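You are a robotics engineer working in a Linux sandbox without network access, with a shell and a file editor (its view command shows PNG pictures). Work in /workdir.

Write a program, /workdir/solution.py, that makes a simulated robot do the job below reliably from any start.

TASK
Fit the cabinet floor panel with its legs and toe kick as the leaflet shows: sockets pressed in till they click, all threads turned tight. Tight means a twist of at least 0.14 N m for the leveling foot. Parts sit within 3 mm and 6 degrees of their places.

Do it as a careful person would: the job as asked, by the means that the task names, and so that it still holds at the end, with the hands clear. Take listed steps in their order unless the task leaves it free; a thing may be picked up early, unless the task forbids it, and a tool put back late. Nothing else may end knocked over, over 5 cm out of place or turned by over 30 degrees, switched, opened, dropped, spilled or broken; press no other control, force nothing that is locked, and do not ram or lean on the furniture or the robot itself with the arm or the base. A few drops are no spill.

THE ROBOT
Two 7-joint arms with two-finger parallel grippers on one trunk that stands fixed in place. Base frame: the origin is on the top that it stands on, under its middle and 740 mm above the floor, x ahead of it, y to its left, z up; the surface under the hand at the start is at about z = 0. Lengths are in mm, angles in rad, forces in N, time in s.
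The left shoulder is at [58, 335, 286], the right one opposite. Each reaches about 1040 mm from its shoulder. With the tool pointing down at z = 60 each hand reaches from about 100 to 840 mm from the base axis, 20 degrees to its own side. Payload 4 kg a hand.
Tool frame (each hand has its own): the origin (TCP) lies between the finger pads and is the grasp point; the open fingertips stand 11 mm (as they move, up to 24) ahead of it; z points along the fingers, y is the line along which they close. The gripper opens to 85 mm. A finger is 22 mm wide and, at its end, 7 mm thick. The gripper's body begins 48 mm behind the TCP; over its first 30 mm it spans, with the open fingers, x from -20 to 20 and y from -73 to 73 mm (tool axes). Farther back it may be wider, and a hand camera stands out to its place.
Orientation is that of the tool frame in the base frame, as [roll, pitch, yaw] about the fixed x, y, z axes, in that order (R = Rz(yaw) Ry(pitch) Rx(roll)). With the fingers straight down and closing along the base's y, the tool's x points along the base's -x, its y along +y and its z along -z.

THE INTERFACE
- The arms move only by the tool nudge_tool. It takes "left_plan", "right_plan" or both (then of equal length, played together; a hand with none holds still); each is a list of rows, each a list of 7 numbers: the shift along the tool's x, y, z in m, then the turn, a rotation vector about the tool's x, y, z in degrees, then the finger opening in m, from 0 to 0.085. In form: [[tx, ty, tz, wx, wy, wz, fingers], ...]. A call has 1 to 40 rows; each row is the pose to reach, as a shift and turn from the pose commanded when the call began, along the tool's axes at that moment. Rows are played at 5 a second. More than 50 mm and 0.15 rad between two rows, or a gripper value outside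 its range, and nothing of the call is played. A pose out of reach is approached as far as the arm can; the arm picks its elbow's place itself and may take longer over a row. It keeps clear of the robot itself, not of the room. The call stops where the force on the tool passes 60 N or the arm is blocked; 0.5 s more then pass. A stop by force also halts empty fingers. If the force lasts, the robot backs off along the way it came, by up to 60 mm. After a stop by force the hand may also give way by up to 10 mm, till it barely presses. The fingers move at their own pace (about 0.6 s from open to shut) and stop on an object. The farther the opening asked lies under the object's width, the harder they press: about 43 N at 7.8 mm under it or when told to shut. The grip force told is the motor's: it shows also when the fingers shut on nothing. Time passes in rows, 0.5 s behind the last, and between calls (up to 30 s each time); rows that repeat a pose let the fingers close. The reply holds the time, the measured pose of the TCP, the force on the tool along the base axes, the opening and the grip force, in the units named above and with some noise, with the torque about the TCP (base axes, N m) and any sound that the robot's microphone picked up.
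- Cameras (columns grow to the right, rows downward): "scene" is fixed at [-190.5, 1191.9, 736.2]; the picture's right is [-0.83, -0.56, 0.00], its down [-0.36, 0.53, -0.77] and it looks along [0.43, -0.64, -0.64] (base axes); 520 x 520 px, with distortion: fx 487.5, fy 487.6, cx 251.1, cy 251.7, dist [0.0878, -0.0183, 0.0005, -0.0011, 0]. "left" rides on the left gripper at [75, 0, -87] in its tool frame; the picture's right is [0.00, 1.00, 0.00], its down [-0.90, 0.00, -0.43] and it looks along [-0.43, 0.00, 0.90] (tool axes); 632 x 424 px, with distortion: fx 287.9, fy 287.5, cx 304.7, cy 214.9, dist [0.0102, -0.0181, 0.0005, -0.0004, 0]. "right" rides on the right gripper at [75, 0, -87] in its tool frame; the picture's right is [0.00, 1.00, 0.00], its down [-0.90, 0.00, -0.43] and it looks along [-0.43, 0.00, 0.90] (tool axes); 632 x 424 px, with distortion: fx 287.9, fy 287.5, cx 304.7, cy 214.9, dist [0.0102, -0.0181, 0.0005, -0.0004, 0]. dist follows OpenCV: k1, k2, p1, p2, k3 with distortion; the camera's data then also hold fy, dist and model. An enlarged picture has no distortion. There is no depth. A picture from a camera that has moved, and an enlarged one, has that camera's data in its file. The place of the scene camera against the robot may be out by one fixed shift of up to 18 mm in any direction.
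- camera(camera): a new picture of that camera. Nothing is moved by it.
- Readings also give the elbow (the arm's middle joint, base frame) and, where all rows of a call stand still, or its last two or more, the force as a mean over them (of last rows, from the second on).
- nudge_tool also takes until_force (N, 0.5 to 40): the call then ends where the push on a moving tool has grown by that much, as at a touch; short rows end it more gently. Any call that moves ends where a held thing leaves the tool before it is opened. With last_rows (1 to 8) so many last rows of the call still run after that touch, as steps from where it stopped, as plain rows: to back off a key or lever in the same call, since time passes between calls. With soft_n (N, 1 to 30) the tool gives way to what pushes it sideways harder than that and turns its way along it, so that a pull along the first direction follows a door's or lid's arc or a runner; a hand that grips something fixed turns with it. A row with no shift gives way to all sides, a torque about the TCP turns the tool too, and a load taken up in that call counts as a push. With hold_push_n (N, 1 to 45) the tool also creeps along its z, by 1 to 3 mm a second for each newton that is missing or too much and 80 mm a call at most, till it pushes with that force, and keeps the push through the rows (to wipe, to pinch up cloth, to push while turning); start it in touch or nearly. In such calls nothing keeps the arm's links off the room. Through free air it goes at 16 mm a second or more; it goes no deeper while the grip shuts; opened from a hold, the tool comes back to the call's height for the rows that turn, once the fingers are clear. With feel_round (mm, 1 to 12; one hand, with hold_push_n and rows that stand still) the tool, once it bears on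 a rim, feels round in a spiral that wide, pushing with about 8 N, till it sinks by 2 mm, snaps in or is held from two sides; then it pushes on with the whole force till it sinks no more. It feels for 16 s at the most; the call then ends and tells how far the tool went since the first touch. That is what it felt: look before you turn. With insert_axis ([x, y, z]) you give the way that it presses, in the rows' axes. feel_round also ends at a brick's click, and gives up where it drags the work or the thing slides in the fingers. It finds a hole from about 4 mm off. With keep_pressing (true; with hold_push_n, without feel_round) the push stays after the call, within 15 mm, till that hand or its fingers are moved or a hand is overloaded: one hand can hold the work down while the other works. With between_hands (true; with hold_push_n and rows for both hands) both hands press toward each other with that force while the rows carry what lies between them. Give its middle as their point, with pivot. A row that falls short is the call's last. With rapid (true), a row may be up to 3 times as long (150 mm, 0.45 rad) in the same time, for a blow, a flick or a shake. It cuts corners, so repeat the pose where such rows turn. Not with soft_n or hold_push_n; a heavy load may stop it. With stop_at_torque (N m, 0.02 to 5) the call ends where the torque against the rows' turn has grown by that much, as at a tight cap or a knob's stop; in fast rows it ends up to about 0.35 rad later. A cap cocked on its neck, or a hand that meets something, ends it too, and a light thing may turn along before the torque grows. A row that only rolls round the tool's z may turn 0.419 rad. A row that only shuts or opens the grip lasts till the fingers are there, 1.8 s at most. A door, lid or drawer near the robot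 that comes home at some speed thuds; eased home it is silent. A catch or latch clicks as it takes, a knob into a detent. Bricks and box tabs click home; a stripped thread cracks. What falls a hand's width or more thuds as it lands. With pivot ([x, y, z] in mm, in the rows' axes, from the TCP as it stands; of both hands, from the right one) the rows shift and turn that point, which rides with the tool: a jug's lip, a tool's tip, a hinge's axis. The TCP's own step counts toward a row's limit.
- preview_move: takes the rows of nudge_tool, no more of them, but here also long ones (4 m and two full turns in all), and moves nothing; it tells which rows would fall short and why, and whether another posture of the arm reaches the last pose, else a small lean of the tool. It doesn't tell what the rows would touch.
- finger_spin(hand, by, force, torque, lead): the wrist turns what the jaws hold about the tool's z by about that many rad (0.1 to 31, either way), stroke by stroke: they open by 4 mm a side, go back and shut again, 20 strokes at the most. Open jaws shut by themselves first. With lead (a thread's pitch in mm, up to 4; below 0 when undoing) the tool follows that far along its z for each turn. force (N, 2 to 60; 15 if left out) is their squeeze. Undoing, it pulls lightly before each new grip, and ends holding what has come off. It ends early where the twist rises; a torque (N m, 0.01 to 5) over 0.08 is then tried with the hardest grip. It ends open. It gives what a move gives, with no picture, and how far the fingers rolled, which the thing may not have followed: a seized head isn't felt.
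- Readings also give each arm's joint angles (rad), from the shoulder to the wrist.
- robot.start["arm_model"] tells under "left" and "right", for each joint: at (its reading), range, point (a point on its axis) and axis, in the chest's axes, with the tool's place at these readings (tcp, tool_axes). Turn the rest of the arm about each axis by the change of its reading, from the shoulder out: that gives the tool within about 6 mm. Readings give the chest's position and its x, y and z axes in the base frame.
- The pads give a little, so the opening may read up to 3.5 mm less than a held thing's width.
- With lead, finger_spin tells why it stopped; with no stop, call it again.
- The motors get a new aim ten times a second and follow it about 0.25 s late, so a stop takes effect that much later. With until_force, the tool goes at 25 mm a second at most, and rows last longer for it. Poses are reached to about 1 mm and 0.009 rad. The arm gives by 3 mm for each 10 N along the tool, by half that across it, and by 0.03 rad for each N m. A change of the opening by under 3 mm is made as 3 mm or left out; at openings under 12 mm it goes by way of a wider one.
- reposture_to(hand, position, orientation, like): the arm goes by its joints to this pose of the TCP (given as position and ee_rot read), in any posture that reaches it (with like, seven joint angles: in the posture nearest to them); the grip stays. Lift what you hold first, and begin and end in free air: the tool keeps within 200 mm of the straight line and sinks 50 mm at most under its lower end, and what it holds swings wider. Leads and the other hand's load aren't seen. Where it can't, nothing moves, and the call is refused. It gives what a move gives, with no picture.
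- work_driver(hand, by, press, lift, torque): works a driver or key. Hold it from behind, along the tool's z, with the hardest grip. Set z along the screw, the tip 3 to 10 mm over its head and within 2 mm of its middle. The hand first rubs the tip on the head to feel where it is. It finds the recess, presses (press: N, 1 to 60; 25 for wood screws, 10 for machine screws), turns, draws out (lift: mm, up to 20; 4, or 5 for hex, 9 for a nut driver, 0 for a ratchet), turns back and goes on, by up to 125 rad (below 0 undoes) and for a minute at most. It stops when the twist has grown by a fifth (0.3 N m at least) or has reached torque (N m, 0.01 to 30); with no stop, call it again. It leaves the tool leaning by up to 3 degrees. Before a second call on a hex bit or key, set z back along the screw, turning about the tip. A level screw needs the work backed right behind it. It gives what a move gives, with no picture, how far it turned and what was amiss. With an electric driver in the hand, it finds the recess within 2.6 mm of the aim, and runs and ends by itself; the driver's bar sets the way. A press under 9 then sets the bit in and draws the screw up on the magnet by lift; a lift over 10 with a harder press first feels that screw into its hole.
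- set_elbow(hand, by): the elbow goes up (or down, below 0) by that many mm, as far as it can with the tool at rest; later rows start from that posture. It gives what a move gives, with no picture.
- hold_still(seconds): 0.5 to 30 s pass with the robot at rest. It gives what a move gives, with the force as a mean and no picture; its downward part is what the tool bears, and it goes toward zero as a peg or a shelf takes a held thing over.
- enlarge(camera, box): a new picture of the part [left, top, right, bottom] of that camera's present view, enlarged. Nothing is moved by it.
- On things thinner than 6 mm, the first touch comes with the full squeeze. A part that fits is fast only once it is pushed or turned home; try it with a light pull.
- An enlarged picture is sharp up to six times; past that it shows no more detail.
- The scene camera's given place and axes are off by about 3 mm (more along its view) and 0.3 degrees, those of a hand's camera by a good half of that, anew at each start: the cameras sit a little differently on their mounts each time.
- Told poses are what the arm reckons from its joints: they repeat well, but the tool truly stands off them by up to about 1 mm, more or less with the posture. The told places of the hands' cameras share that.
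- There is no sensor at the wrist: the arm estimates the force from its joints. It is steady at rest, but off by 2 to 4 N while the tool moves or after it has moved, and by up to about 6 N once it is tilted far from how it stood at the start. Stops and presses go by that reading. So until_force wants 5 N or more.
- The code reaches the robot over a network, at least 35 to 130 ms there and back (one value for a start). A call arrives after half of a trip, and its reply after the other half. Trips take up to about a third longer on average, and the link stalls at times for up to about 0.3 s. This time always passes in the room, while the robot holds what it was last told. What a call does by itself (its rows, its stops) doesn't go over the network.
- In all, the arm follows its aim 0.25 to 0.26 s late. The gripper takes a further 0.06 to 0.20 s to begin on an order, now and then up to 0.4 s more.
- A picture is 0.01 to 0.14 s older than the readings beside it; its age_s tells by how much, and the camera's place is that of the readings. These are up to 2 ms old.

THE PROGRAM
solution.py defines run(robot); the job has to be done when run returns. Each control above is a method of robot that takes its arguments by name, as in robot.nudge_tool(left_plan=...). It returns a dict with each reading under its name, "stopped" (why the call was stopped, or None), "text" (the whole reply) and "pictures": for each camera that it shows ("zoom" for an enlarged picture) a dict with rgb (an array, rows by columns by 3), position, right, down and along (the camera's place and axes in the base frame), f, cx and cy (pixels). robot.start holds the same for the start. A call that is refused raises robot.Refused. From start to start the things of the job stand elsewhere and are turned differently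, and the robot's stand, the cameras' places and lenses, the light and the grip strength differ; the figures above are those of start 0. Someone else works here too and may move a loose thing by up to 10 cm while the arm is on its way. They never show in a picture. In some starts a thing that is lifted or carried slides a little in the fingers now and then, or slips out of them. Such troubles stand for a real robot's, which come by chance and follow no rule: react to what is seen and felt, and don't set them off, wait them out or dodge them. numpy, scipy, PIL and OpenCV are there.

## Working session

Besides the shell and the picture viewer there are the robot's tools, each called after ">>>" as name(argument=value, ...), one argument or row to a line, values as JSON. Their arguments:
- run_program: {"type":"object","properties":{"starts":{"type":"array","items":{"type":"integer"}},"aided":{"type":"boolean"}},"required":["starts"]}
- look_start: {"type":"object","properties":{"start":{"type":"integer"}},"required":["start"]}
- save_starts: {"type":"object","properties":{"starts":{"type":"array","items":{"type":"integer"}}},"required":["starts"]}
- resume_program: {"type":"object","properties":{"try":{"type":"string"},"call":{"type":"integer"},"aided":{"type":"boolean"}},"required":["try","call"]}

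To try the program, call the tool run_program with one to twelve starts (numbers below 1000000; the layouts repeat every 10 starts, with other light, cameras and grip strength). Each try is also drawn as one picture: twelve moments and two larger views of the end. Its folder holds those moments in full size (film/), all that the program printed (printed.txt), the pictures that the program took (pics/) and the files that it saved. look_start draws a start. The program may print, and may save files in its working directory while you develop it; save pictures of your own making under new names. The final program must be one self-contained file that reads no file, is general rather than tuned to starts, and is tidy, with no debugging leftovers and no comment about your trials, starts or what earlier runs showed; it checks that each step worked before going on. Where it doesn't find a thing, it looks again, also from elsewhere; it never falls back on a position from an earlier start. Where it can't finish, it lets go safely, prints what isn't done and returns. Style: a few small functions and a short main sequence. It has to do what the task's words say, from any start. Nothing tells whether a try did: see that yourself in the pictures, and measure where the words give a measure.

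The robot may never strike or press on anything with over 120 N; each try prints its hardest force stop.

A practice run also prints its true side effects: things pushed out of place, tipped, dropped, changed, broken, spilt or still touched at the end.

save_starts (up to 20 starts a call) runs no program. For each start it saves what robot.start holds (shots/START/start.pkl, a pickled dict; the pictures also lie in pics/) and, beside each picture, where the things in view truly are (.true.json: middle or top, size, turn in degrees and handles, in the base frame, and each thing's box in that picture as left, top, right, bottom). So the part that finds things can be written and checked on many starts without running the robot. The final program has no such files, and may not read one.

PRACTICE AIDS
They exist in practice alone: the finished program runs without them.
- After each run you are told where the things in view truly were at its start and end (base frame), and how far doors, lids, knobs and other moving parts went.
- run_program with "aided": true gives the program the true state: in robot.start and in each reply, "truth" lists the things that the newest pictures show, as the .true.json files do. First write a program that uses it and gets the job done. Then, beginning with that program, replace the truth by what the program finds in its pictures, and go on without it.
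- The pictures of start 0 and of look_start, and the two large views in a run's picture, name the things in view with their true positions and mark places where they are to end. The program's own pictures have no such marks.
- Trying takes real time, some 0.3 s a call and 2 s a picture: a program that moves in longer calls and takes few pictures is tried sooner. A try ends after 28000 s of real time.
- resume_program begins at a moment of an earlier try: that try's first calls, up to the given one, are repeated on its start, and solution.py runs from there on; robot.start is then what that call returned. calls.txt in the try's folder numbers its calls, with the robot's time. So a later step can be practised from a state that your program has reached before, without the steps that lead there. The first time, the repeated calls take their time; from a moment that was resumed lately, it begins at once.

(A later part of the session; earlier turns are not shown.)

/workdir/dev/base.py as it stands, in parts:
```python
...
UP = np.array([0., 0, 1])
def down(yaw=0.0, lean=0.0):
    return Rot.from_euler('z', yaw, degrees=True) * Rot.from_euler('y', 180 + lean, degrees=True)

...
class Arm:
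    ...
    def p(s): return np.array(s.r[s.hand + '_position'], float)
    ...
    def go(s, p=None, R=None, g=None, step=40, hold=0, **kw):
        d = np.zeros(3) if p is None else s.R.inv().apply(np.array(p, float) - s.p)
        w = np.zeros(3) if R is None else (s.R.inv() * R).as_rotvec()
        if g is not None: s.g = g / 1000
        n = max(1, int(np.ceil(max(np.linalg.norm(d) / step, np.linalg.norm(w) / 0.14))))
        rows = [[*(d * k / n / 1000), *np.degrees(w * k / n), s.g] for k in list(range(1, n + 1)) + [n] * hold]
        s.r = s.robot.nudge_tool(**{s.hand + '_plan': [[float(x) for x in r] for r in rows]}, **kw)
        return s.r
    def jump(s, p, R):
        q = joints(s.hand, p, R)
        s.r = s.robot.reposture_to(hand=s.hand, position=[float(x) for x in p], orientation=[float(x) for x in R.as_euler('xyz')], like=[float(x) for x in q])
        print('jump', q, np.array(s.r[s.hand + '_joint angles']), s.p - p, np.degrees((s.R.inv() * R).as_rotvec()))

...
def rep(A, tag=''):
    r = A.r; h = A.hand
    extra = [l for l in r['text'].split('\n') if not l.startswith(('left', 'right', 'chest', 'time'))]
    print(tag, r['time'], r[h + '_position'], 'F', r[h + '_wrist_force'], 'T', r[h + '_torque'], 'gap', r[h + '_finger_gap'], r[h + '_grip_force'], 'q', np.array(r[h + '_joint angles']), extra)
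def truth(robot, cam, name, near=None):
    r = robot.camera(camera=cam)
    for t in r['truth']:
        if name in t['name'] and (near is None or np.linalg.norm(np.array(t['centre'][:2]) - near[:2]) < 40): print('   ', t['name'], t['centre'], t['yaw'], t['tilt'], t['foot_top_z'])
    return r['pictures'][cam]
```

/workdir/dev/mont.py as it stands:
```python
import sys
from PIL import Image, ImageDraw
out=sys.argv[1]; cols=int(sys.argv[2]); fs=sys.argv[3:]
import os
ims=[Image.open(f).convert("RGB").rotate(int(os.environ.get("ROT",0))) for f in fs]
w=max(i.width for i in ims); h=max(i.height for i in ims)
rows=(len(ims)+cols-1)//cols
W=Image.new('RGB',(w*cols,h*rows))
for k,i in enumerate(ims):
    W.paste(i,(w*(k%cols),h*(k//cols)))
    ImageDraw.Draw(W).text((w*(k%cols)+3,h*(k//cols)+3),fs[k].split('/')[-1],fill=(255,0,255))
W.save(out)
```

>>> resume_program(
  try="runs/007_start3",
  call=83,
  aided=true,
)

```text
start 3: the program ran to its end; ended at 285 s after 28 calls; force stops 0; side effects: none; picture: runs/009_start3/film.png
truly, at the start (base frame, mm): cabinet floor panel middle [364.0, -22.0, 10.0], turned -89.0 degrees; cabinet leg middle [453.0, -227.0, 47.0], turned 119.0 degrees; cabinet leg middle [371.0, -223.0, 47.0], turned -89.0 degrees; cabinet leg middle [541.0, -335.0, 47.0], turned -61.0 degrees; toe kick middle [350.0, 199.0, 52.0], turned 0.0 degrees; leg socket middle [280.0, 283.0, 21.0], turned 103.0 degrees; leg socket middle [387.0, 312.0, 21.0], turned -177.0 degrees; leveling foot middle [268.0, -271.0, 16.0], turned -94.0 degrees; leg socket middle [168.0, 335.0, 21.0], turned -147.0 degrees; leveling foot middle [314.0, -348.0, 16.0], turned 84.0 degrees; leg socket middle [572.0, 312.0, 21.0], turned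 -94.0 degrees; leveling foot middle [390.0, -349.0, 16.0], turned -103.0 degrees; leaflet middle [604.0, -30.0, 133.0], turned -90.0 degrees; bumper tin middle [425.0, 485.0, 10.0], turned -90.0 degrees; wax carton middle [357.0, 485.0, 9.0], turned -88.0 degrees; pin carton middle [290.0, 485.0, 10.0], turned -94.0 degrees
truly, at the end (base frame, mm): cabinet floor panel middle [363.0, -21.0, 10.0], turned -89.0 degrees; cabinet leg middle [299.0, -128.0, 72.0], turned -42.0 degrees; cabinet leg middle [295.0, 82.0, 72.0], turned -89.0 degrees; cabinet leg middle [541.0, -335.0, 47.0], turned -61.0 degrees; cabinet leg middle [202.0, -213.0, 47.0], turned -81.0 degrees; toe kick middle [350.0, 199.0, 52.0], turned 0.0 degrees; leg socket middle [300.0, -128.0, 29.0], turned 103.0 degrees; leveling foot middle [156.0, 10.0, 16.0], turned -127.0 degrees; leg socket middle [295.0, 82.0, 29.0], turned -177.0 degrees; leveling foot middle [268.0, -271.0, 16.0], turned -94.0 degrees; leg socket middle [168.0, 335.0, 21.0], turned -147.0 degrees; leveling foot middle [314.0, -348.0, 16.0], turned 84.0 degrees; leg socket middle [572.0, 312.0, 21.0], turned -94.0 degrees; leveling foot middle [299.0, -128.0, 129.0], turned 81.0 degrees; leaflet middle [604.0, -30.0, 133.0], turned -90.0 degrees; wall tile middle [295.0, -483.0, 5.0], turned -88.0 degrees
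F [2.1, -1.7, 0.9] T [0.24, 0.23, -0.19] gap 49.3 33.1 q [ 0.71  0.22  0.01  2.13  0.    0.79 -2.26] []
    cabinet leg [300.0, -128.0, 72.0] 120.0 0 [25.0, 118.0]
    leg socket [300.0, -128.0, 29.0] 103.0 0 [8.0, 49.0]
    leveling foot [301.0, -129.0, 145.0] -103.0 1 [128.0, 161.0]
jump [ 0.17 -0.    0.    2.48 -1.2   0.94 -0.85] [-0.04  0.   -0.21  2.48 -1.2   0.94 -0.84] [-0.1 -0.3  0.4] [ 0.11 -0.15 -0.18]
    cabinet leg [300.0, -128.0, 72.0] 120.0 0 [25.0, 118.0]
    leg socket [300.0, -128.0, 29.0] 103.0 0 [8.0, 49.0]
    leveling foot [301.0, -129.0, 145.0] -103.0 1 [129.0, 161.0]
touch 165.0 [300.4, -128.3, 149.2] F [1.1, 0.7, -0.4] T [-0.03, 0.04, 0.03] gap 49.3 33.5 q [ 0.71  0.25  0.01  2.16 -0.    0.73 -2.26] ["stopped in row 11 (right hand): the force on the tool changed by as much as was asked; the commanded pose now lies on the row's line, as far along as the tool got"]
    cabinet leg [300.0, -129.0, 72.0] 122.0 0 [25.0, 118.0]
    leg socket [300.0, -128.0, 29.0] 104.0 0 [8.0, 49.0]
    leveling foot [300.0, -129.0, 129.0] -103.0 0 [113.0, 146.0]
spin 185.0 [301.4, -127.9, 149.0] F [1.4, -0.2, 0.9] T [0.02, 0.29, -0.2] gap 71.9 0.0 q [ 1.68  0.57  1.41  2.18 -0.69  0.99 -2.35] ['fingers rolled: 3.002', 'strokes: 3']
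    cabinet leg [300.0, -128.0, 72.0] -47.0 0 [25.0, 118.0]
    leg socket [300.0, -128.0, 29.0] 104.0 0 [8.0, 49.0]
    leveling foot [300.0, -128.0, 129.0] 84.0 0 [113.0, 145.0]
spin 218.1 [299.5, -127.5, 148.9] F [1.2, -0.3, -0.2] T [0.02, 0.14, 0.08] gap 73.2 0.1 q [ 1.65  0.5   1.3   2.18 -0.61  0.92 -2.47] ['fingers rolled: 6.301', 'strokes: 3']
    cabinet leg [300.0, -128.0, 72.0] -46.0 0 [25.0, 118.0]
    leg socket [300.0, -128.0, 29.0] 104.0 0 [8.0, 49.0]
    leveling foot [300.0, -128.0, 129.0] 84.0 0 [113.0, 145.0]
spin 251.2 [300.5, -127.6, 149.8] F [-0.5, 0.2, 2.0] T [-0.11, 0.0, -0.16] gap 73.2 0.0 q [ 1.66  0.51  1.34  2.19 -0.64  0.94 -2.45] ['fingers rolled: 6.301', 'strokes: 3']
    cabinet leg [299.0, -128.0, 72.0] -45.0 0 [25.0, 118.0]
    leg socket [300.0, -128.0, 29.0] 104.0 0 [8.0, 49.0]
    leveling foot [299.0, -128.0, 129.0] 83.0 0 [113.0, 145.0]
spin 284.6 [300.3, -127.3, 150.2] F [-0.2, -0.5, 1.6] T [0.07, -0.02, -0.04] gap 73.2 0.1 q [ 1.68  0.53  1.37  2.19 -0.66  0.95 -2.44] ['fingers rolled: 6.301', 'strokes: 3']
    cabinet leg [299.0, -128.0, 72.0] -42.0 0 [25.0, 118.0]
    leg socket [300.0, -128.0, 29.0] 103.0 0 [8.0, 49.0]
    leveling foot [299.0, -128.0, 129.0] 81.0 0 [113.0, 145.0]
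```

```bash
cd /workdir && d=$(ls -d runs/* | tail -1); cut -c1-460 $d/printed.txt; ROT=180 python3 dev/mont.py m.png 3 $(ls $d/pics/*zoom.png | tail -6)
```

```text
jump [-0.06  0.12  0.    1.93 -0.    1.09 -1.51] [ 0.01  0.12  0.07  1.93 -0.01  1.1  -1.5 ] [ 0.1 -0.1  0. ] [ 0.09  0.   -0.07]
down 148.1 [389.4, -348.7, 35.7] F [-0.3, -1.1, 2.0] T [0.27, -0.09, -0.07] gap 70.1 0.1 q [-0.05  0.56  0.01  2.24 -0.02  0.34 -1.5 ] []
grip 149.2 [389.3, -348.8, 35.9] F [1.2, 0.4, -0.8] T [0.06, 0.13, 0.03] gap 49.3 33.4 q [-0.06  0.56  0.01  2.24 -0.02  0.34 -1.49] []
lift 151.0 [390.7, -348.5, 250.3] F [0.0, 0.1, -0.5] T [0.0, -0.02, 0.12] gap 49.3 33.2 q [-0.03  0.12  0.04  1.93 -0.01  1.09 -1.5 ] []
    leveling foot [391.0, -349.0, 231.0] -103.0 0 [214.0, 247.0]
jump [ 0.7   0.08  0.    1.97 -0.    1.09 -2.27] [ 0.71  0.08  0.02  1.97 -0.01  1.09 -2.26] [-0.3  0.4  0.4] [-0.09  0.29  0.1 ]
near 155.6 [300.8, -128.5, 164.8] F [2.1, -1.7, 0.9] T [0.24, 0.23, -0.19] gap 49.3 33.1 q [ 0.71  0.22  0.01  2.13  0.    0.79 -2.26] []
    cabinet leg [300.0, -128.0, 72.0] 120.0 0 [25.0, 118.0]
    leg socket [300.0, -128.0, 29.0] 103.0 0 [8.0, 49.0]
    leveling foot [301.0, -129.0, 145.0] -103.0 1 [128.0, 161.0]
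jump [ 0.17 -0.    0.    2.48 -1.2   0.94 -0.85] [-0.04  0.   -0.21  2.48 -1.2   0.94 -0.84] [-0.1 -0.3  0.4] [ 0.11 -0.15 -0.18]
    cabinet leg [300.0, -128.0, 72.0] 120.0 0 [25.0, 118.0]
    leg socket [300.0, -128.0, 29.0] 103.0 0 [8.0, 49.0]
    leveling foot [301.0, -129.0, 145.0] -103.0 1 [129.0, 161.0]
touch 165.0 [300.4, -128.3, 149.2] F [1.1, 0.7, -0.4] T [-0.03, 0.04, 0.03] gap 49.3 33.5 q [ 0.71  0.25  0.01  2.16 -0.    0.73 -2.26] ["stopped in row 11 (right hand): the force on the tool changed by as much as was asked; the commanded pose now lies on the row's line, as far along as the tool got"]
    cabinet leg [300.0, -129.0, 72.0] 122.0 0 [25.0, 118.0]
    leg socket [300.0, -128.0, 29.0] 104.0 0 [8.0, 49.0]
    leveling foot [300.0, -129.0, 129.0] -103.0 0 [113.0, 146.0]
spin 185.0 [301.4, -127.9, 149.0] F [1.4, -0.2, 0.9] T [0.02, 0.29, -0.2] gap 71.9 0.0 q [ 1.68  0.57  1.41  2.18 -0.69  0.99 -2.35] ['fingers rolled: 3.002', 'strokes: 3']
    cabinet leg [300.0, -128.0, 72.0] -47.0 0 [25.0, 118.0]
    leg socket [300.0, -128.0, 29.0] 104.0 0 [8.0, 49.0]
    leveling foot [300.0, -128.0, 129.0] 84.0 0 [113.0, 145.0]
spin 218.1 [299.5, -127.5, 148.9] F [1.2, -0.3, -0.2] T [0.02, 0.14, 0.08] gap 73.2 0.1 q [ 1.65  0.5   1.3   2.18 -0.61  0.92 -2.47] ['fingers rolled: 6.301', 'strokes: 3']
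    cabinet leg [300.0, -128.0, 72.0] -46.0 0 [25.0, 118.0]
    leg socket [300.0, -128.0, 29.0] 104.0 0 [8.0, 49.0]
    leveling foot [300.0, -128.0, 129.0] 84.0 0 [113.0, 145.0]
spin 251.2 [300.5, -127.6, 149.8] F [-0.5, 0.2, 2.0] T [-0.11, 0.0, -0.16] gap 73.2 0.0 q [ 1.66  0.51  1.34  2.19 -0.64  0.94 -2.45] ['fingers rolled: 6.301', 'strokes: 3']
    cabinet leg [299.0, -128.0, 72.0] -45.0 0 [25.0, 118.0]
    leg socket [300.0, -128.0, 29.0] 104.0 0 [8.0, 49.0]
    leveling foot [299.0, -128.0, 129.0] 83.0 0 [113.0, 145.0]
spin 284.6 [300.3, -127.3, 150.2] F [-0.2, -0.5, 1.6] T [0.07, -0.02, -0.04] gap 73.2 0.1 q [ 1.68  0.53  1.37  2.19 -0.66  0.95 -2.44] ['fingers rolled: 6.301', 'strokes: 3']
    cabinet leg [299.0, -128.0, 72.0] -42.0 0 [25.0, 118.0]
    leg socket [300.0, -128.0, 29.0] 103.0 0 [8.0, 49.0]
    leveling foot [299.0, -128.0, 129.0] 81.0 0 [113.0, 145.0]
```

View /workdir/m.png

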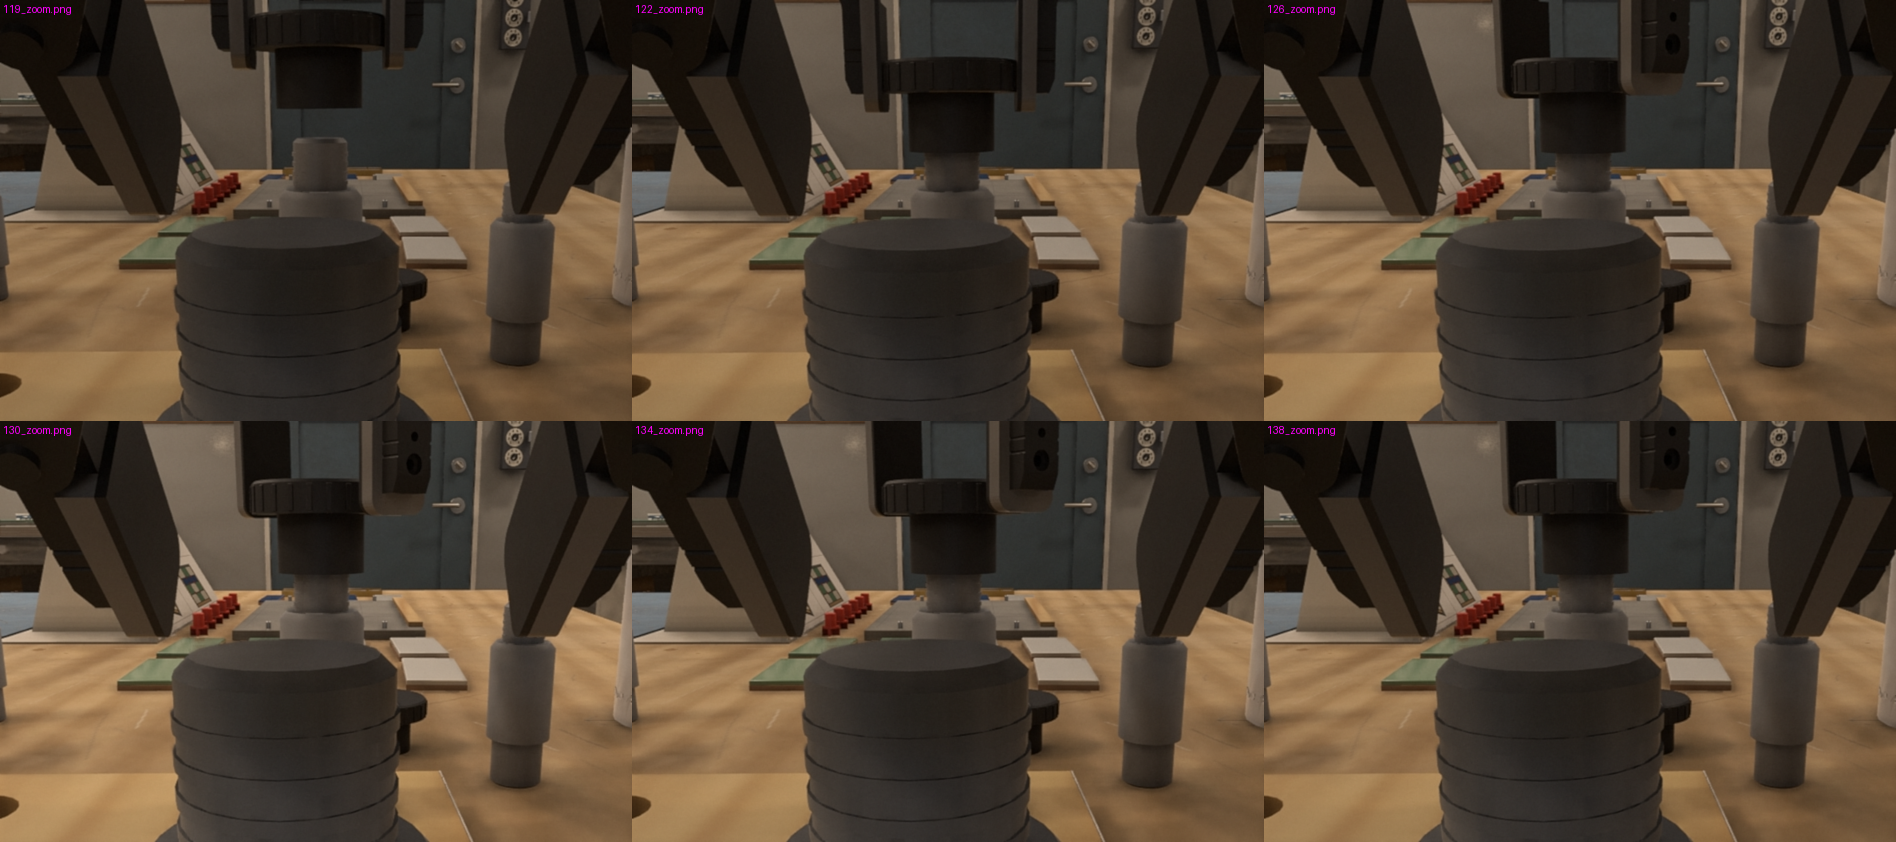

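```bash
cd /workdir && cat runs/009_start3/calls.txt | tail -28 | head -20; cat dev/base.py > solution.py; cat >> solution.py <<'EOF'

def twist(A, deg, n, **kw):
    rows = [[0, 0, 0, 0, 0, deg * k / n, A.g] for k in range(1, n + 1)]
    A.r = A.robot.nudge_tool(**{A.hand + '_plan': rows}, **kw)
def run(robot):
    A = Arm(robot, 'right'); L = Arm(robot, 'left')
    h = np.array([300.4, -127.9, 0])
    A.go(g=62)
    A.go(h + 149 * UP, down(90), g=62)
    for F in [5, 10, 20, 30, 30]:
        twist(A, -180, 9); rep(A, 'back')
        A.go(h + (A.p[2]) * UP)
        A.go(g=35); rep(A, 'grip')
        twist(A, 180, 18, hold_push_n=F); rep(A, 'turn %d' % F)
        pic = truth(robot, 'left', '', A.p)
        A.go(g=62)
EOF
```

```text
84 145.5 s reposture_to
85 147.1 s nudge_tool
86 148.1 s nudge_tool
87 149.2 s nudge_tool
88 151.0 s nudge_tool
89 151.1 s camera
90 154.0 s reposture_to
91 155.6 s nudge_tool
92 155.6 s camera
93 160.6 s reposture_to
94 162.2 s nudge_tool
95 162.2 s camera
96 162.3 s enlarge
97 165.0 s nudge_tool
98 165.1 s camera
99 165.1 s enlarge
100 185.0 s finger_spin
101 185.1 s camera
102 185.1 s enlarge
103 218.1 s finger_spin
```

>>> resume_program(
  try="runs/009_start3",
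  call=99,
  aided=true,
)

```text
start 3: the program ran to its end; ended at 226 s after 32 calls; force stops 0; side effects: none; picture: runs/010_start3/film.png
truly, at the start (base frame, mm): cabinet floor panel middle [364.0, -22.0, 10.0], turned -89.0 degrees; cabinet leg middle [453.0, -227.0, 47.0], turned 119.0 degrees; cabinet leg middle [371.0, -223.0, 47.0], turned -89.0 degrees; cabinet leg middle [541.0, -335.0, 47.0], turned -61.0 degrees; toe kick middle [350.0, 199.0, 52.0], turned 0.0 degrees; leg socket middle [280.0, 283.0, 21.0], turned 103.0 degrees; leg socket middle [387.0, 312.0, 21.0], turned -177.0 degrees; leveling foot middle [268.0, -271.0, 16.0], turned -94.0 degrees; leg socket middle [168.0, 335.0, 21.0], turned -147.0 degrees; leveling foot middle [314.0, -348.0, 16.0], turned 84.0 degrees; leg socket middle [572.0, 312.0, 21.0], turned -94.0 degrees; leveling foot middle [390.0, -349.0, 16.0], turned -103.0 degrees; leaflet middle [604.0, -30.0, 133.0], turned -90.0 degrees; bumper tin middle [425.0, 485.0, 10.0], turned -90.0 degrees; wax carton middle [357.0, 485.0, 9.0], turned -88.0 degrees; pin carton middle [290.0, 485.0, 10.0], turned -94.0 degrees
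truly, at the end (base frame, mm): cabinet floor panel middle [363.0, -21.0, 10.0], turned -89.0 degrees; cabinet leg middle [300.0, -128.0, 72.0], turned 18.0 degrees; cabinet leg middle [296.0, 82.0, 72.0], turned -89.0 degrees; cabinet leg middle [541.0, -335.0, 47.0], turned -61.0 degrees; cabinet leg middle [202.0, -213.0, 47.0], turned -81.0 degrees; toe kick middle [350.0, 199.0, 52.0], turned 0.0 degrees; leg socket middle [300.0, -128.0, 29.0], turned 104.0 degrees; leveling foot middle [156.0, 10.0, 16.0], turned -127.0 degrees; leg socket middle [295.0, 82.0, 29.0], turned -177.0 degrees; leveling foot middle [268.0, -271.0, 16.0], turned -94.0 degrees; leg socket middle [168.0, 335.0, 21.0], turned -147.0 degrees; leveling foot middle [314.0, -348.0, 16.0], turned 84.0 degrees; leg socket middle [572.0, 312.0, 21.0], turned -94.0 degrees; leveling foot middle [300.0, -128.0, 122.0], turned 78.0 degrees; leaflet middle [604.0, -30.0, 133.0], turned -90.0 degrees; wall tile middle [295.0, -483.0, 5.0], turned -88.0 degrees
 [300.0, -128.0, 29.0] 103.0 0 [8.0, 49.0]
    leveling foot [300.0, -128.0, 129.0] 77.0 0 [112.0, 145.0]
back 181.0 [300.4, -127.6, 147.3] F [0.7, 0.2, -0.7] T [0.11, 0.03, 0.04] gap 62.3 0.0 q [-0.2   1.12 -1.79  2.14  1.08  1.5  -0.41] []
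grip 182.9 [300.5, -128.4, 147.8] F [0.5, -1.2, 0.5] T [0.24, 0.05, 0.04] gap 49.3 42.1 q [-0.2   1.12 -1.78  2.14  1.08  1.5  -0.41] []
turn 10 188.2 [300.3, -127.3, 146.0] F [0.1, -0.5, 8.1] T [0.33, 0.15, 0.03] gap 49.3 41.7 q [-0.04  0.42 -0.95  2.14  0.48  0.8  -2.79] []
    cabinet leg [300.0, -128.0, 72.0] 25.0 0 [25.0, 118.0]
    leg socket [300.0, -128.0, 29.0] 103.0 0 [8.0, 49.0]
    leveling foot [300.0, -128.0, 127.0] -103.0 0 [111.0, 143.0]
back 192.7 [300.6, -128.4, 142.8] F [0.3, -1.8, -0.4] T [0.29, 0.02, -0.17] gap 62.3 0.0 q [-0.17  1.21 -1.84  2.15  1.12  1.58 -0.46] []
grip 194.5 [299.9, -128.1, 142.6] F [-0.3, -1.1, 1.2] T [0.27, -0.04, -0.08] gap 48.7 41.6 q [-0.17  1.2  -1.84  2.15  1.12  1.58 -0.47] []
turn 20 199.7 [300.0, -127.3, 140.7] F [0.3, -1.1, 15.9] T [-0.2, 0.08, -0.05] gap 48.7 41.9 q [-0.09  0.49 -1.06  2.15  0.6   0.83 -2.92] []
    cabinet leg [300.0, -127.0, 72.0] 22.0 0 [25.0, 118.0]
    leg socket [300.0, -128.0, 29.0] 103.0 0 [8.0, 49.0]
    leveling foot [300.0, -127.0, 125.0] 77.0 0 [109.0, 141.0]
back 204.6 [300.1, -128.1, 134.6] F [0.4, -1.2, -0.2] T [0.33, -0.08, -0.17] gap 62.3 0.1 q [-0.17  1.22 -1.82  2.16  1.14  1.57 -0.47] []
grip 206.5 [300.2, -128.1, 134.9] F [0.3, -1.3, 0.4] T [0.35, -0.15, -0.17] gap 48.7 41.9 q [-0.17  1.21 -1.82  2.16  1.14  1.57 -0.47] []
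turn 30 211.8 [300.4, -126.6, 132.9] F [-4.0, -2.3, 29.1] T [0.14, 0.04, -0.18] gap 48.7 41.6 q [-0.08  0.52 -1.07  2.16  0.64  0.83 -2.97] []
    cabinet leg [300.0, -127.0, 72.0] 20.0 0 [25.0, 118.0]
    leg socket [300.0, -128.0, 29.0] 103.0 0 [8.0, 49.0]
    leveling foot [300.0, -127.0, 123.0] -103.0 0 [107.0, 139.0]
back 216.5 [300.2, -127.9, 123.2] F [0.2, 1.8, 0.5] T [-0.32, -0.1, -0.07] gap 62.3 0.1 q [-0.14  1.28 -1.84  2.17  1.18  1.62 -0.51] []
grip 218.4 [300.1, -128.1, 123.3] F [0.4, 1.2, 1.0] T [-0.23, -0.05, -0.01] gap 48.4 41.4 q [-0.14  1.28 -1.84  2.17  1.18  1.62 -0.52] []
turn 30 223.7 [300.6, -126.4, 121.2] F [-4.7, -2.1, 28.3] T [-0.16, -0.08, 0.04] gap 49.3 41.8 q [-0.09  0.58 -1.1   2.18  0.73  0.82 -3.05] []
    cabinet leg [300.0, -127.0, 72.0] 18.0 0 [25.0, 118.0]
    leg socket [300.0, -128.0, 29.0] 103.0 0 [8.0, 49.0]
    leveling foot [300.0, -127.0, 122.0] 78.0 0 [105.0, 138.0]
```

```bash
cd /workdir && d=$(ls -d runs/* | tail -1); cut -c1-460 $d/printed.txt
```

```text
back 169.8 [300.7, -127.3, 148.8] F [1.1, -3.0, 0.2] T [0.4, 0.09, -0.07] gap 62.9 0.1 q [-0.24  0.91 -1.61  2.13  0.98  1.26 -0.25] []
grip 171.7 [299.8, -127.8, 149.4] F [0.0, -0.8, 1.2] T [0.34, -0.1, -0.05] gap 49.3 41.4 q [-0.24  0.9  -1.61  2.14  0.98  1.26 -0.25] []
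turn 5 177.0 [300.2, -128.1, 148.5] F [0.0, -3.1, 3.4] T [0.33, 0.17, -0.01] gap 49.3 41.8 q [ 0.15  0.34 -0.68  2.14  0.3   0.77 -2.6 ] []
    cabinet leg [300.0, -128.0, 72.0] 31.0 0 [25.0, 118.0]
    leg socket [300.0, -128.0, 29.0] 103.0 0 [8.0, 49.0]
    leveling foot [300.0, -128.0, 129.0] 77.0 0 [112.0, 145.0]
back 181.0 [300.4, -127.6, 147.3] F [0.7, 0.2, -0.7] T [0.11, 0.03, 0.04] gap 62.3 0.0 q [-0.2   1.12 -1.79  2.14  1.08  1.5  -0.41] []
grip 182.9 [300.5, -128.4, 147.8] F [0.5, -1.2, 0.5] T [0.24, 0.05, 0.04] gap 49.3 42.1 q [-0.2   1.12 -1.78  2.14  1.08  1.5  -0.41] []
turn 10 188.2 [300.3, -127.3, 146.0] F [0.1, -0.5, 8.1] T [0.33, 0.15, 0.03] gap 49.3 41.7 q [-0.04  0.42 -0.95  2.14  0.48  0.8  -2.79] []
    cabinet leg [300.0, -128.0, 72.0] 25.0 0 [25.0, 118.0]
    leg socket [300.0, -128.0, 29.0] 103.0 0 [8.0, 49.0]
    leveling foot [300.0, -128.0, 127.0] -103.0 0 [111.0, 143.0]
back 192.7 [300.6, -128.4, 142.8] F [0.3, -1.8, -0.4] T [0.29, 0.02, -0.17] gap 62.3 0.0 q [-0.17  1.21 -1.84  2.15  1.12  1.58 -0.46] []
grip 194.5 [299.9, -128.1, 142.6] F [-0.3, -1.1, 1.2] T [0.27, -0.04, -0.08] gap 48.7 41.6 q [-0.17  1.2  -1.84  2.15  1.12  1.58 -0.47] []
turn 20 199.7 [300.0, -127.3, 140.7] F [0.3, -1.1, 15.9] T [-0.2, 0.08, -0.05] gap 48.7 41.9 q [-0.09  0.49 -1.06  2.15  0.6   0.83 -2.92] []
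    cabinet leg [300.0, -127.0, 72.0] 22.0 0 [25.0, 118.0]
    leg socket [300.0, -128.0, 29.0] 103.0 0 [8.0, 49.0]
    leveling foot [300.0, -127.0, 125.0] 77.0 0 [109.0, 141.0]
back 204.6 [300.1, -128.1, 134.6] F [0.4, -1.2, -0.2] T [0.33, -0.08, -0.17] gap 62.3 0.1 q [-0.17  1.22 -1.82  2.16  1.14  1.57 -0.47] []
grip 206.5 [300.2, -128.1, 134.9] F [0.3, -1.3, 0.4] T [0.35, -0.15, -0.17] gap 48.7 41.9 q [-0.17  1.21 -1.82  2.16  1.14  1.57 -0.47] []
turn 30 211.8 [300.4, -126.6, 132.9] F [-4.0, -2.3, 29.1] T [0.14, 0.04, -0.18] gap 48.7 41.6 q [-0.08  0.52 -1.07  2.16  0.64  0.83 -2.97] []
    cabinet leg [300.0, -127.0, 72.0] 20.0 0 [25.0, 118.0]
    leg socket [300.0, -128.0, 29.0] 103.0 0 [8.0, 49.0]
    leveling foot [300.0, -127.0, 123.0] -103.0 0 [107.0, 139.0]
back 216.5 [300.2, -127.9, 123.2] F [0.2, 1.8, 0.5] T [-0.32, -0.1, -0.07] gap 62.3 0.1 q [-0.14  1.28 -1.84  2.17  1.18  1.62 -0.51] []
grip 218.4 [300.1, -128.1, 123.3] F [0.4, 1.2, 1.0] T [-0.23, -0.05, -0.01] gap 48.4 41.4 q [-0.14  1.28 -1.84  2.17  1.18  1.62 -0.52] []
turn 30 223.7 [300.6, -126.4, 121.2] F [-4.7, -2.1, 28.3] T [-0.16, -0.08, 0.04] gap 49.3 41.8 q [-0.09  0.58 -1.1   2.18  0.73  0.82 -3.05] []
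    cabinet leg [300.0, -127.0, 72.0] 18.0 0 [25.0, 118.0]
    leg socket [300.0, -128.0, 29.0] 103.0 0 [8.0, 49.0]
    leveling foot [300.0, -127.0, 122.0] 78.0 0 [105.0, 138.0]
```

```bash
cd /workdir && cat dev/base.py > solution.py; cat >> solution.py <<'EOF'

def twist(A, deg, n, hold=0, **kw):
    rows = [[0, 0, 0, 0, 0, deg * k / n, A.g] for k in list(range(1, n + 1)) + [n] * hold]
    A.r = A.robot.nudge_tool(**{A.hand + '_plan': rows}, **kw)
def run(robot):
    A = Arm(robot, 'right'); L = Arm(robot, 'left')
    h = np.array([300.4, -127.9, 0])
    A.go(g=62)
    A.go(h + 220 * UP)
    A.jump(h + 220 * UP, down(220))
    z = 149
    def tr():
        r = robot.camera(camera='left')
        o = {t['name']: t for t in r['truth'] if np.linalg.norm(np.array(t['centre'][:2]) - h[:2]) < 20}
        f, l = o['leveling foot'], o['cabinet leg']
        print('     foot', f['foot_top_z'], f['yaw'], 'leg', l['yaw'], 'rel', (f['yaw'] - l['yaw']) % 360, 'sock', o['leg socket']['yaw'])
    for i in range(10):
        A.go(h + z * UP, down(280), g=62)
        A.go(g=35)
        twist(A, 150, 10, hold_push_n=12); rep(A, 'turn')
        z = A.p[2]; tr()
        A.go(A.p + 3.5 * UP)
        A.go(g=62)
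    A.go(h + z * UP, down(250), g=62)
    A.go(g=35)
    for F in [2, 10, 20, 30, 40, 45, 2, 20, 40]:
        twist(A, 0, 4, hold_push_n=F); rep(A, 'press %d' % F)
        twist(A, 12, 6, hold=3, hold_push_n=F); rep(A, 'turn %d' % F)
        tr()
EOF
```

```text
(no output)
```

>>> resume_program(
  try="runs/009_start3",
  call=99,
  aided=true,
)

```text
start 3: the program ran to its end; ended at 330 s after 92 calls; force stops 0; side effects: plinth foot3 is still touched; picture: runs/011_start3/film.png
truly, at the start (base frame, mm): cabinet floor panel middle [364.0, -22.0, 10.0], turned -89.0 degrees; cabinet leg middle [453.0, -227.0, 47.0], turned 119.0 degrees; cabinet leg middle [371.0, -223.0, 47.0], turned -89.0 degrees; cabinet leg middle [541.0, -335.0, 47.0], turned -61.0 degrees; toe kick middle [350.0, 199.0, 52.0], turned 0.0 degrees; leg socket middle [280.0, 283.0, 21.0], turned 103.0 degrees; leg socket middle [387.0, 312.0, 21.0], turned -177.0 degrees; leveling foot middle [268.0, -271.0, 16.0], turned -94.0 degrees; leg socket middle [168.0, 335.0, 21.0], turned -147.0 degrees; leveling foot middle [314.0, -348.0, 16.0], turned 84.0 degrees; leg socket middle [572.0, 312.0, 21.0], turned -94.0 degrees; leveling foot middle [390.0, -349.0, 16.0], turned -103.0 degrees; leaflet middle [604.0, -30.0, 133.0], turned -90.0 degrees; bumper tin middle [425.0, 485.0, 10.0], turned -90.0 degrees; wax carton middle [357.0, 485.0, 9.0], turned -88.0 degrees; pin carton middle [290.0, 485.0, 10.0], turned -94.0 degrees
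truly, at the end (base frame, mm): cabinet floor panel middle [363.0, -21.0, 10.0], turned -89.0 degrees; cabinet leg middle [300.0, -127.0, 72.0], turned -47.0 degrees; cabinet leg middle [296.0, 82.0, 72.0], turned -89.0 degrees; cabinet leg middle [541.0, -335.0, 47.0], turned -61.0 degrees; cabinet leg middle [202.0, -213.0, 47.0], turned -81.0 degrees; toe kick middle [350.0, 199.0, 52.0], turned 0.0 degrees; leg socket middle [300.0, -128.0, 29.0], turned 103.0 degrees; leveling foot middle [156.0, 10.0, 16.0], turned -127.0 degrees; leg socket middle [295.0, 82.0, 29.0], turned -177.0 degrees; leveling foot middle [268.0, -271.0, 16.0], turned -94.0 degrees; leg socket middle [168.0, 335.0, 21.0], turned -147.0 degrees; leveling foot middle [314.0, -348.0, 16.0], turned 84.0 degrees; leg socket middle [572.0, 312.0, 21.0], turned -94.0 degrees; leveling foot middle [300.0, -127.0, 115.0], turned 88.0 degrees; leaflet middle [604.0, -30.0, 133.0], turned -90.0 degrees; wall tile middle [295.0, -483.0, 5.0], turned -88.0 degrees
.69  0.01] []
     foot [99.0, 132.0] 172.0 leg 16.0 rel 156.0 sock 104.0
press 20 304.4 [301.3, -127.9, 137.8] F [-1.5, -1.1, 20.4] T [-0.43, 0.23, -0.22] gap 49.3 41.9 q [ 0.54  0.29 -0.2   2.17  0.1   0.69  0.  ] []
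turn 20 306.8 [300.8, -127.7, 137.7] F [-0.8, -1.8, 20.0] T [-0.37, 0.43, -0.05] gap 49.3 41.5 q [ 0.58  0.28 -0.14  2.17  0.08  0.69 -0.18] []
     foot [99.0, 132.0] 161.0 leg 11.0 rel 150.0 sock 103.0
press 30 308.2 [301.4, -127.2, 137.7] F [-2.2, -2.9, 29.4] T [-0.33, 0.4, -0.04] gap 49.3 41.8 q [ 0.58  0.28 -0.15  2.17  0.08  0.68 -0.18] []
turn 30 310.6 [301.2, -127.1, 137.5] F [-3.4, -4.9, 31.2] T [-0.18, 0.06, -0.15] gap 49.3 41.4 q [ 0.63  0.28 -0.09  2.18  0.05  0.68 -0.37] []
     foot [99.0, 132.0] 148.0 leg 4.0 rel 144.0 sock 103.0
press 40 312.0 [301.6, -126.5, 136.7] F [-4.7, -4.3, 40.0] T [-0.02, 0.26, -0.16] gap 49.3 41.9 q [ 0.62  0.28 -0.09  2.19  0.05  0.67 -0.36] []
turn 40 314.4 [302.5, -126.3, 136.6] F [-4.2, -4.7, 40.7] T [-0.23, 0.12, 0.13] gap 49.3 41.7 q [ 0.67  0.28 -0.04  2.18  0.03  0.67 -0.55] []
     foot [99.0, 133.0] 136.0 leg -2.0 rel 138.0 sock 103.0
press 45 315.8 [302.8, -126.6, 135.5] F [-4.0, -4.4, 41.7] T [-0.16, 0.12, 0.16] gap 49.3 41.7 q [ 0.67  0.28 -0.04  2.19  0.03  0.66 -0.55] []
turn 45 318.2 [302.2, -126.6, 128.4] F [-2.9, -7.4, 42.5] T [0.16, 0.24, 0.07] gap 49.3 41.8 q [ 0.71  0.3   0.02  2.2  -0.    0.64 -0.72] []
     foot [99.0, 132.0] 124.0 leg -11.0 rel 135.0 sock 104.0
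press 2 319.9 [301.7, -127.2, 128.4] F [3.4, 0.5, 0.8] T [0.15, -0.17, -0.05] gap 49.3 41.5 q [ 0.71  0.29  0.02  2.2  -0.    0.64 -0.72] []
turn 2 322.2 [301.5, -127.6, 128.3] F [3.4, 0.8, 0.9] T [0.13, -0.2, -0.07] gap 49.3 41.7 q [ 0.76  0.29  0.07  2.2  -0.02  0.64 -0.92] []
     foot [99.0, 132.0] 112.0 leg -23.0 rel 135.0 sock 104.0
press 20 323.7 [301.6, -127.3, 128.3] F [0.8, -1.6, 18.8] T [0.01, -0.03, -0.08] gap 49.3 41.5 q [ 0.76  0.29  0.07  2.2  -0.02  0.64 -0.92] []
turn 20 326.1 [301.9, -127.2, 128.2] F [0.0, -1.6, 20.9] T [0.06, 0.12, -0.18] gap 49.3 41.8 q [ 0.8   0.3   0.12  2.2  -0.05  0.65 -1.09] []
     foot [99.0, 132.0] 100.0 leg -35.0 rel 135.0 sock 104.0
press 40 327.5 [301.5, -127.3, 127.7] F [-3.0, -4.2, 38.8] T [-0.07, 0.26, -0.18] gap 49.3 41.8 q [ 0.8   0.3   0.12  2.2  -0.05  0.65 -1.09] []
turn 40 329.9 [301.1, -127.5, 127.0] F [-5.1, -6.4, 41.9] T [0.14, 0.15, -0.1] gap 48.7 41.4 q [ 0.84  0.3   0.18  2.2  -0.08  0.64 -1.26] []
     foot [99.0, 131.0] 88.0 leg -47.0 rel 135.0 sock 103.0
```

```bash
cd /workdir && d=$(ls -d runs/* | tail -1); cut -c1-460 $d/printed.txt
```

```text
jump [ 0.7   0.12  0.    2.03 -0.    0.98 -0.  ] [ 0.64  0.13 -0.06  2.03  0.01  0.99 -0.01] [-0.2 -0.2 -0.1] [-0.09  0.11 -0.24]
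turn 182.2 [300.7, -127.5, 147.6] F [-3.1, -2.7, 10.8] T [-0.32, 0.04, 0.05] gap 49.9 41.8 q [ 0.99  0.27  0.36  2.16 -0.13  0.74 -1.42] []
     foot [112.0, 144.0] 107.0 leg 115.0 rel 352.0 sock 103.0
turn 194.5 [300.1, -128.8, 145.7] F [-3.1, -2.2, 9.7] T [-0.31, 0.21, -0.01] gap 49.6 42.0 q [ 0.96  0.26  0.31  2.17 -0.11  0.73 -1.44] []
     foot [110.0, 143.0] -43.0 leg 112.0 rel 205.0 sock 103.0
turn 206.1 [300.7, -127.7, 144.4] F [-1.6, -1.7, 9.1] T [-0.01, 0.08, -0.07] gap 49.3 41.8 q [ 0.93  0.27  0.28  2.17 -0.11  0.72 -1.44] []
     foot [109.0, 141.0] 167.0 leg 110.0 rel 57.0 sock 103.0
turn 218.1 [300.6, -127.3, 142.9] F [-2.3, -0.2, 12.1] T [-0.16, 0.03, -0.02] gap 49.6 41.8 q [ 0.9   0.27  0.26  2.17 -0.11  0.72 -1.44] []
     foot [107.0, 140.0] 17.0 leg 107.0 rel 270.0 sock 103.0
turn 229.9 [300.8, -127.2, 142.2] F [0.5, -0.1, 8.6] T [-0.36, 0.38, -0.07] gap 49.3 41.3 q [ 0.89  0.27  0.24  2.18 -0.09  0.71 -1.47] []
     foot [106.0, 138.0] -133.0 leg 102.0 rel 125.0 sock 103.0
turn 241.9 [299.9, -127.3, 140.8] F [-0.5, -3.7, 10.7] T [0.18, 0.37, 0.17] gap 49.3 42.1 q [ 0.88  0.27  0.22  2.18 -0.09  0.71 -1.47] []
     foot [105.0, 137.0] 78.0 leg 99.0 rel 339.0 sock 103.0
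turn 253.8 [300.3, -127.5, 139.8] F [-3.4, -2.2, 12.9] T [-0.11, 0.22, -0.03] gap 49.9 41.5 q [ 0.88  0.28  0.22  2.17 -0.08  0.71 -1.48] []
     foot [103.0, 135.0] -72.0 leg 95.0 rel 193.0 sock 103.0
turn 265.6 [300.5, -127.3, 139.1] F [-1.5, -0.1, 10.5] T [-0.22, 0.19, -0.1] gap 49.6 41.4 q [ 0.86  0.27  0.2   2.18 -0.09  0.69 -1.46] []
     foot [102.0, 134.0] 137.0 leg 90.0 rel 47.0 sock 103.0
turn 277.4 [300.6, -127.2, 137.8] F [-1.0, 0.5, 8.6] T [0.07, 0.06, -0.01] gap 49.3 42.1 q [ 0.86  0.28  0.2   2.19 -0.09  0.69 -1.47] []
     foot [100.0, 133.0] -13.0 leg 85.0 rel 262.0 sock 103.0
turn 288.9 [300.4, -127.6, 136.9] F [-1.7, -3.1, 9.8] T [-0.01, -0.03, 0.01] gap 49.9 41.6 q [ 0.86  0.28  0.2   2.18 -0.09  0.7  -1.47] []
     foot [99.0, 132.0] -163.0 leg 41.0 rel 156.0 sock 103.0
press 2 296.9 [301.1, -128.0, 137.9] F [0.3, -1.3, 2.0] T [0.17, 0.04, -0.01] gap 49.3 42.2 q [ 0.45  0.29 -0.3   2.17  0.14  0.69  0.38] []
turn 2 299.2 [300.9, -127.6, 137.8] F [2.4, -1.2, 2.6] T [-0.01, 0.28, -0.11] gap 49.3 42.0 q [ 0.5   0.29 -0.24  2.17  0.12  0.69  0.18] []
     foot [99.0, 132.0] -175.0 leg 28.0 rel 157.0 sock 104.0
press 10 300.6 [300.9, -127.6, 137.8] F [1.0, -1.8, 10.1] T [-0.1, 0.34, -0.1] gap 49.3 41.9 q [ 0.5   0.29 -0.24  2.17  0.12  0.69  0.18] []
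turn 10 303.0 [301.2, -128.0, 137.9] F [-0.2, -0.3, 13.2] T [-0.35, 0.18, -0.23] gap 49.3 41.7 q [ 0.54  0.29 -0.2   2.17  0.09  0.69  0.01] []
     foot [99.0, 132.0] 172.0 leg 16.0 rel 156.0 sock 104.0
press 20 304.4 [301.3, -127.9, 137.8] F [-1.5, -1.1, 20.4] T [-0.43, 0.23, -0.22] gap 49.3 41.9 q [ 0.54  0.29 -0.2   2.17  0.1   0.69  0.  ] []
turn 20 306.8 [300.8, -127.7, 137.7] F [-0.8, -1.8, 20.0] T [-0.37, 0.43, -0.05] gap 49.3 41.5 q [ 0.58  0.28 -0.14  2.17  0.08  0.69 -0.18] []
     foot [99.0, 132.0] 161.0 leg 11.0 rel 150.0 sock 103.0
press 30 308.2 [301.4, -127.2, 137.7] F [-2.2, -2.9, 29.4] T [-0.33, 0.4, -0.04] gap 49.3 41.8 q [ 0.58  0.28 -0.15  2.17  0.08  0.68 -0.18] []
turn 30 310.6 [301.2, -127.1, 137.5] F [-3.4, -4.9, 31.2] T [-0.18, 0.06, -0.15] gap 49.3 41.4 q [ 0.63  0.28 -0.09  2.18  0.05  0.68 -0.37] []
     foot [99.0, 132.0] 148.0 leg 4.0 rel 144.0 sock 103.0
press 40 312.0 [301.6, -126.5, 136.7] F [-4.7, -4.3, 40.0] T [-0.02, 0.26, -0.16] gap 49.3 41.9 q [ 0.62  0.28 -0.09  2.19  0.05  0.67 -0.36] []
turn 40 314.4 [302.5, -126.3, 136.6] F [-4.2, -4.7, 40.7] T [-0.23, 0.12, 0.13] gap 49.3 41.7 q [ 0.67  0.28 -0.04  2.18  0.03  0.67 -0.55] []
     foot [99.0, 133.0] 136.0 leg -2.0 rel 138.0 sock 103.0
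press 45 315.8 [302.8, -126.6, 135.5] F [-4.0, -4.4, 41.7] T [-0.16, 0.12, 0.16] gap 49.3 41.7 q [ 0.67  0.28 -0.04  2.19  0.03  0.66 -0.55] []
turn 45 318.2 [302.2, -126.6, 128.4] F [-2.9, -7.4, 42.5] T [0.16, 0.24, 0.07] gap 49.3 41.8 q [ 0.71  0.3   0.02  2.2  -0.    0.64 -0.72] []
     foot [99.0, 132.0] 124.0 leg -11.0 rel 135.0 sock 104.0
press 2 319.9 [301.7, -127.2, 128.4] F [3.4, 0.5, 0.8] T [0.15, -0.17, -0.05] gap 49.3 41.5 q [ 0.71  0.29  0.02  2.2  -0.    0.64 -0.72] []
turn 2 322.2 [301.5, -127.6, 128.3] F [3.4, 0.8, 0.9] T [0.13, -0.2, -0.07] gap 49.3 41.7 q [ 0.76  0.29  0.07  2.2  -0.02  0.64 -0.92] []
     foot [99.0, 132.0] 112.0 leg -23.0 rel 135.0 sock 104.0
press 20 323.7 [301.6, -127.3, 128.3] F [0.8, -1.6, 18.8] T [0.01, -0.03, -0.08] gap 49.3 41.5 q [ 0.76  0.29  0.07  2.2  -0.02  0.64 -0.92] []
turn 20 326.1 [301.9, -127.2, 128.2] F [0.0, -1.6, 20.9] T [0.06, 0.12, -0.18] gap 49.3 41.8 q [ 0.8   0.3   0.12  2.2  -0.05  0.65 -1.09] []
     foot [99.0, 132.0] 100.0 leg -35.0 rel 135.0 sock 104.0
press 40 327.5 [301.5, -127.3, 127.7] F [-3.0, -4.2, 38.8] T [-0.07, 0.26, -0.18] gap 49.3 41.8 q [ 0.8   0.3   0.12  2.2  -0.05  0.65 -1.09] []
turn 40 329.9 [301.1, -127.5, 127.0] F [-5.1, -6.4, 41.9] T [0.14, 0.15, -0.1] gap 48.7 41.4 q [ 0.84  0.3   0.18  2.2  -0.08  0.64 -1.26] []
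     foot [99.0, 131.0] 88.0 leg -47.0 rel 135.0 sock 103.0
```

```bash
cd /workdir && tail -2 runs/011_start3/calls.txt; cat dev/base.py > solution.py; cat >> solution.py <<'EOF'

def twist(A, deg, n, hold=0, **kw):
    rows = [[0, 0, 0, 0, 0, deg * k / n, A.g] for k in list(range(1, n + 1)) + [n] * hold]
    A.r = A.robot.nudge_tool(**{A.hand + '_plan': rows}, **kw)
def run(robot):
    A = Arm(robot, 'right'); L = Arm(robot, 'left')
    A.g = 0.035
    h = np.array([300.4, -127.6, 0])
    twist(A, 0, 6, hold_push_n=2)
    out = []
    for i in range(12):
        A.go(g=62)
        A.go(h + 139 * UP, down(270 - 7 * i), g=62)
        A.go(g=30)
        for F in [2, 35, 2, 35, 2, 35, 2, 20, 2]:
            twist(A, 0, 5, hold_push_n=F)
            twist(A, 10, 4, hold=3, hold_push_n=F)
            out.append([F, *A.r['right_wrist_force'], A.r['right_torque'][2], A.p[2]])
    out = np.array(out)
    for F in [2, 20, 35]:
        m = out[out[:, 0] == F]
        print(F, len(m), np.round(m.mean(0), 3).tolist(), np.round(m.std(0), 3).tolist())
    print(out[:27])
    truth(robot, 'left', '', A.p)
EOF
```

```text
190 329.9 s nudge_tool
191 329.9 s camera
```

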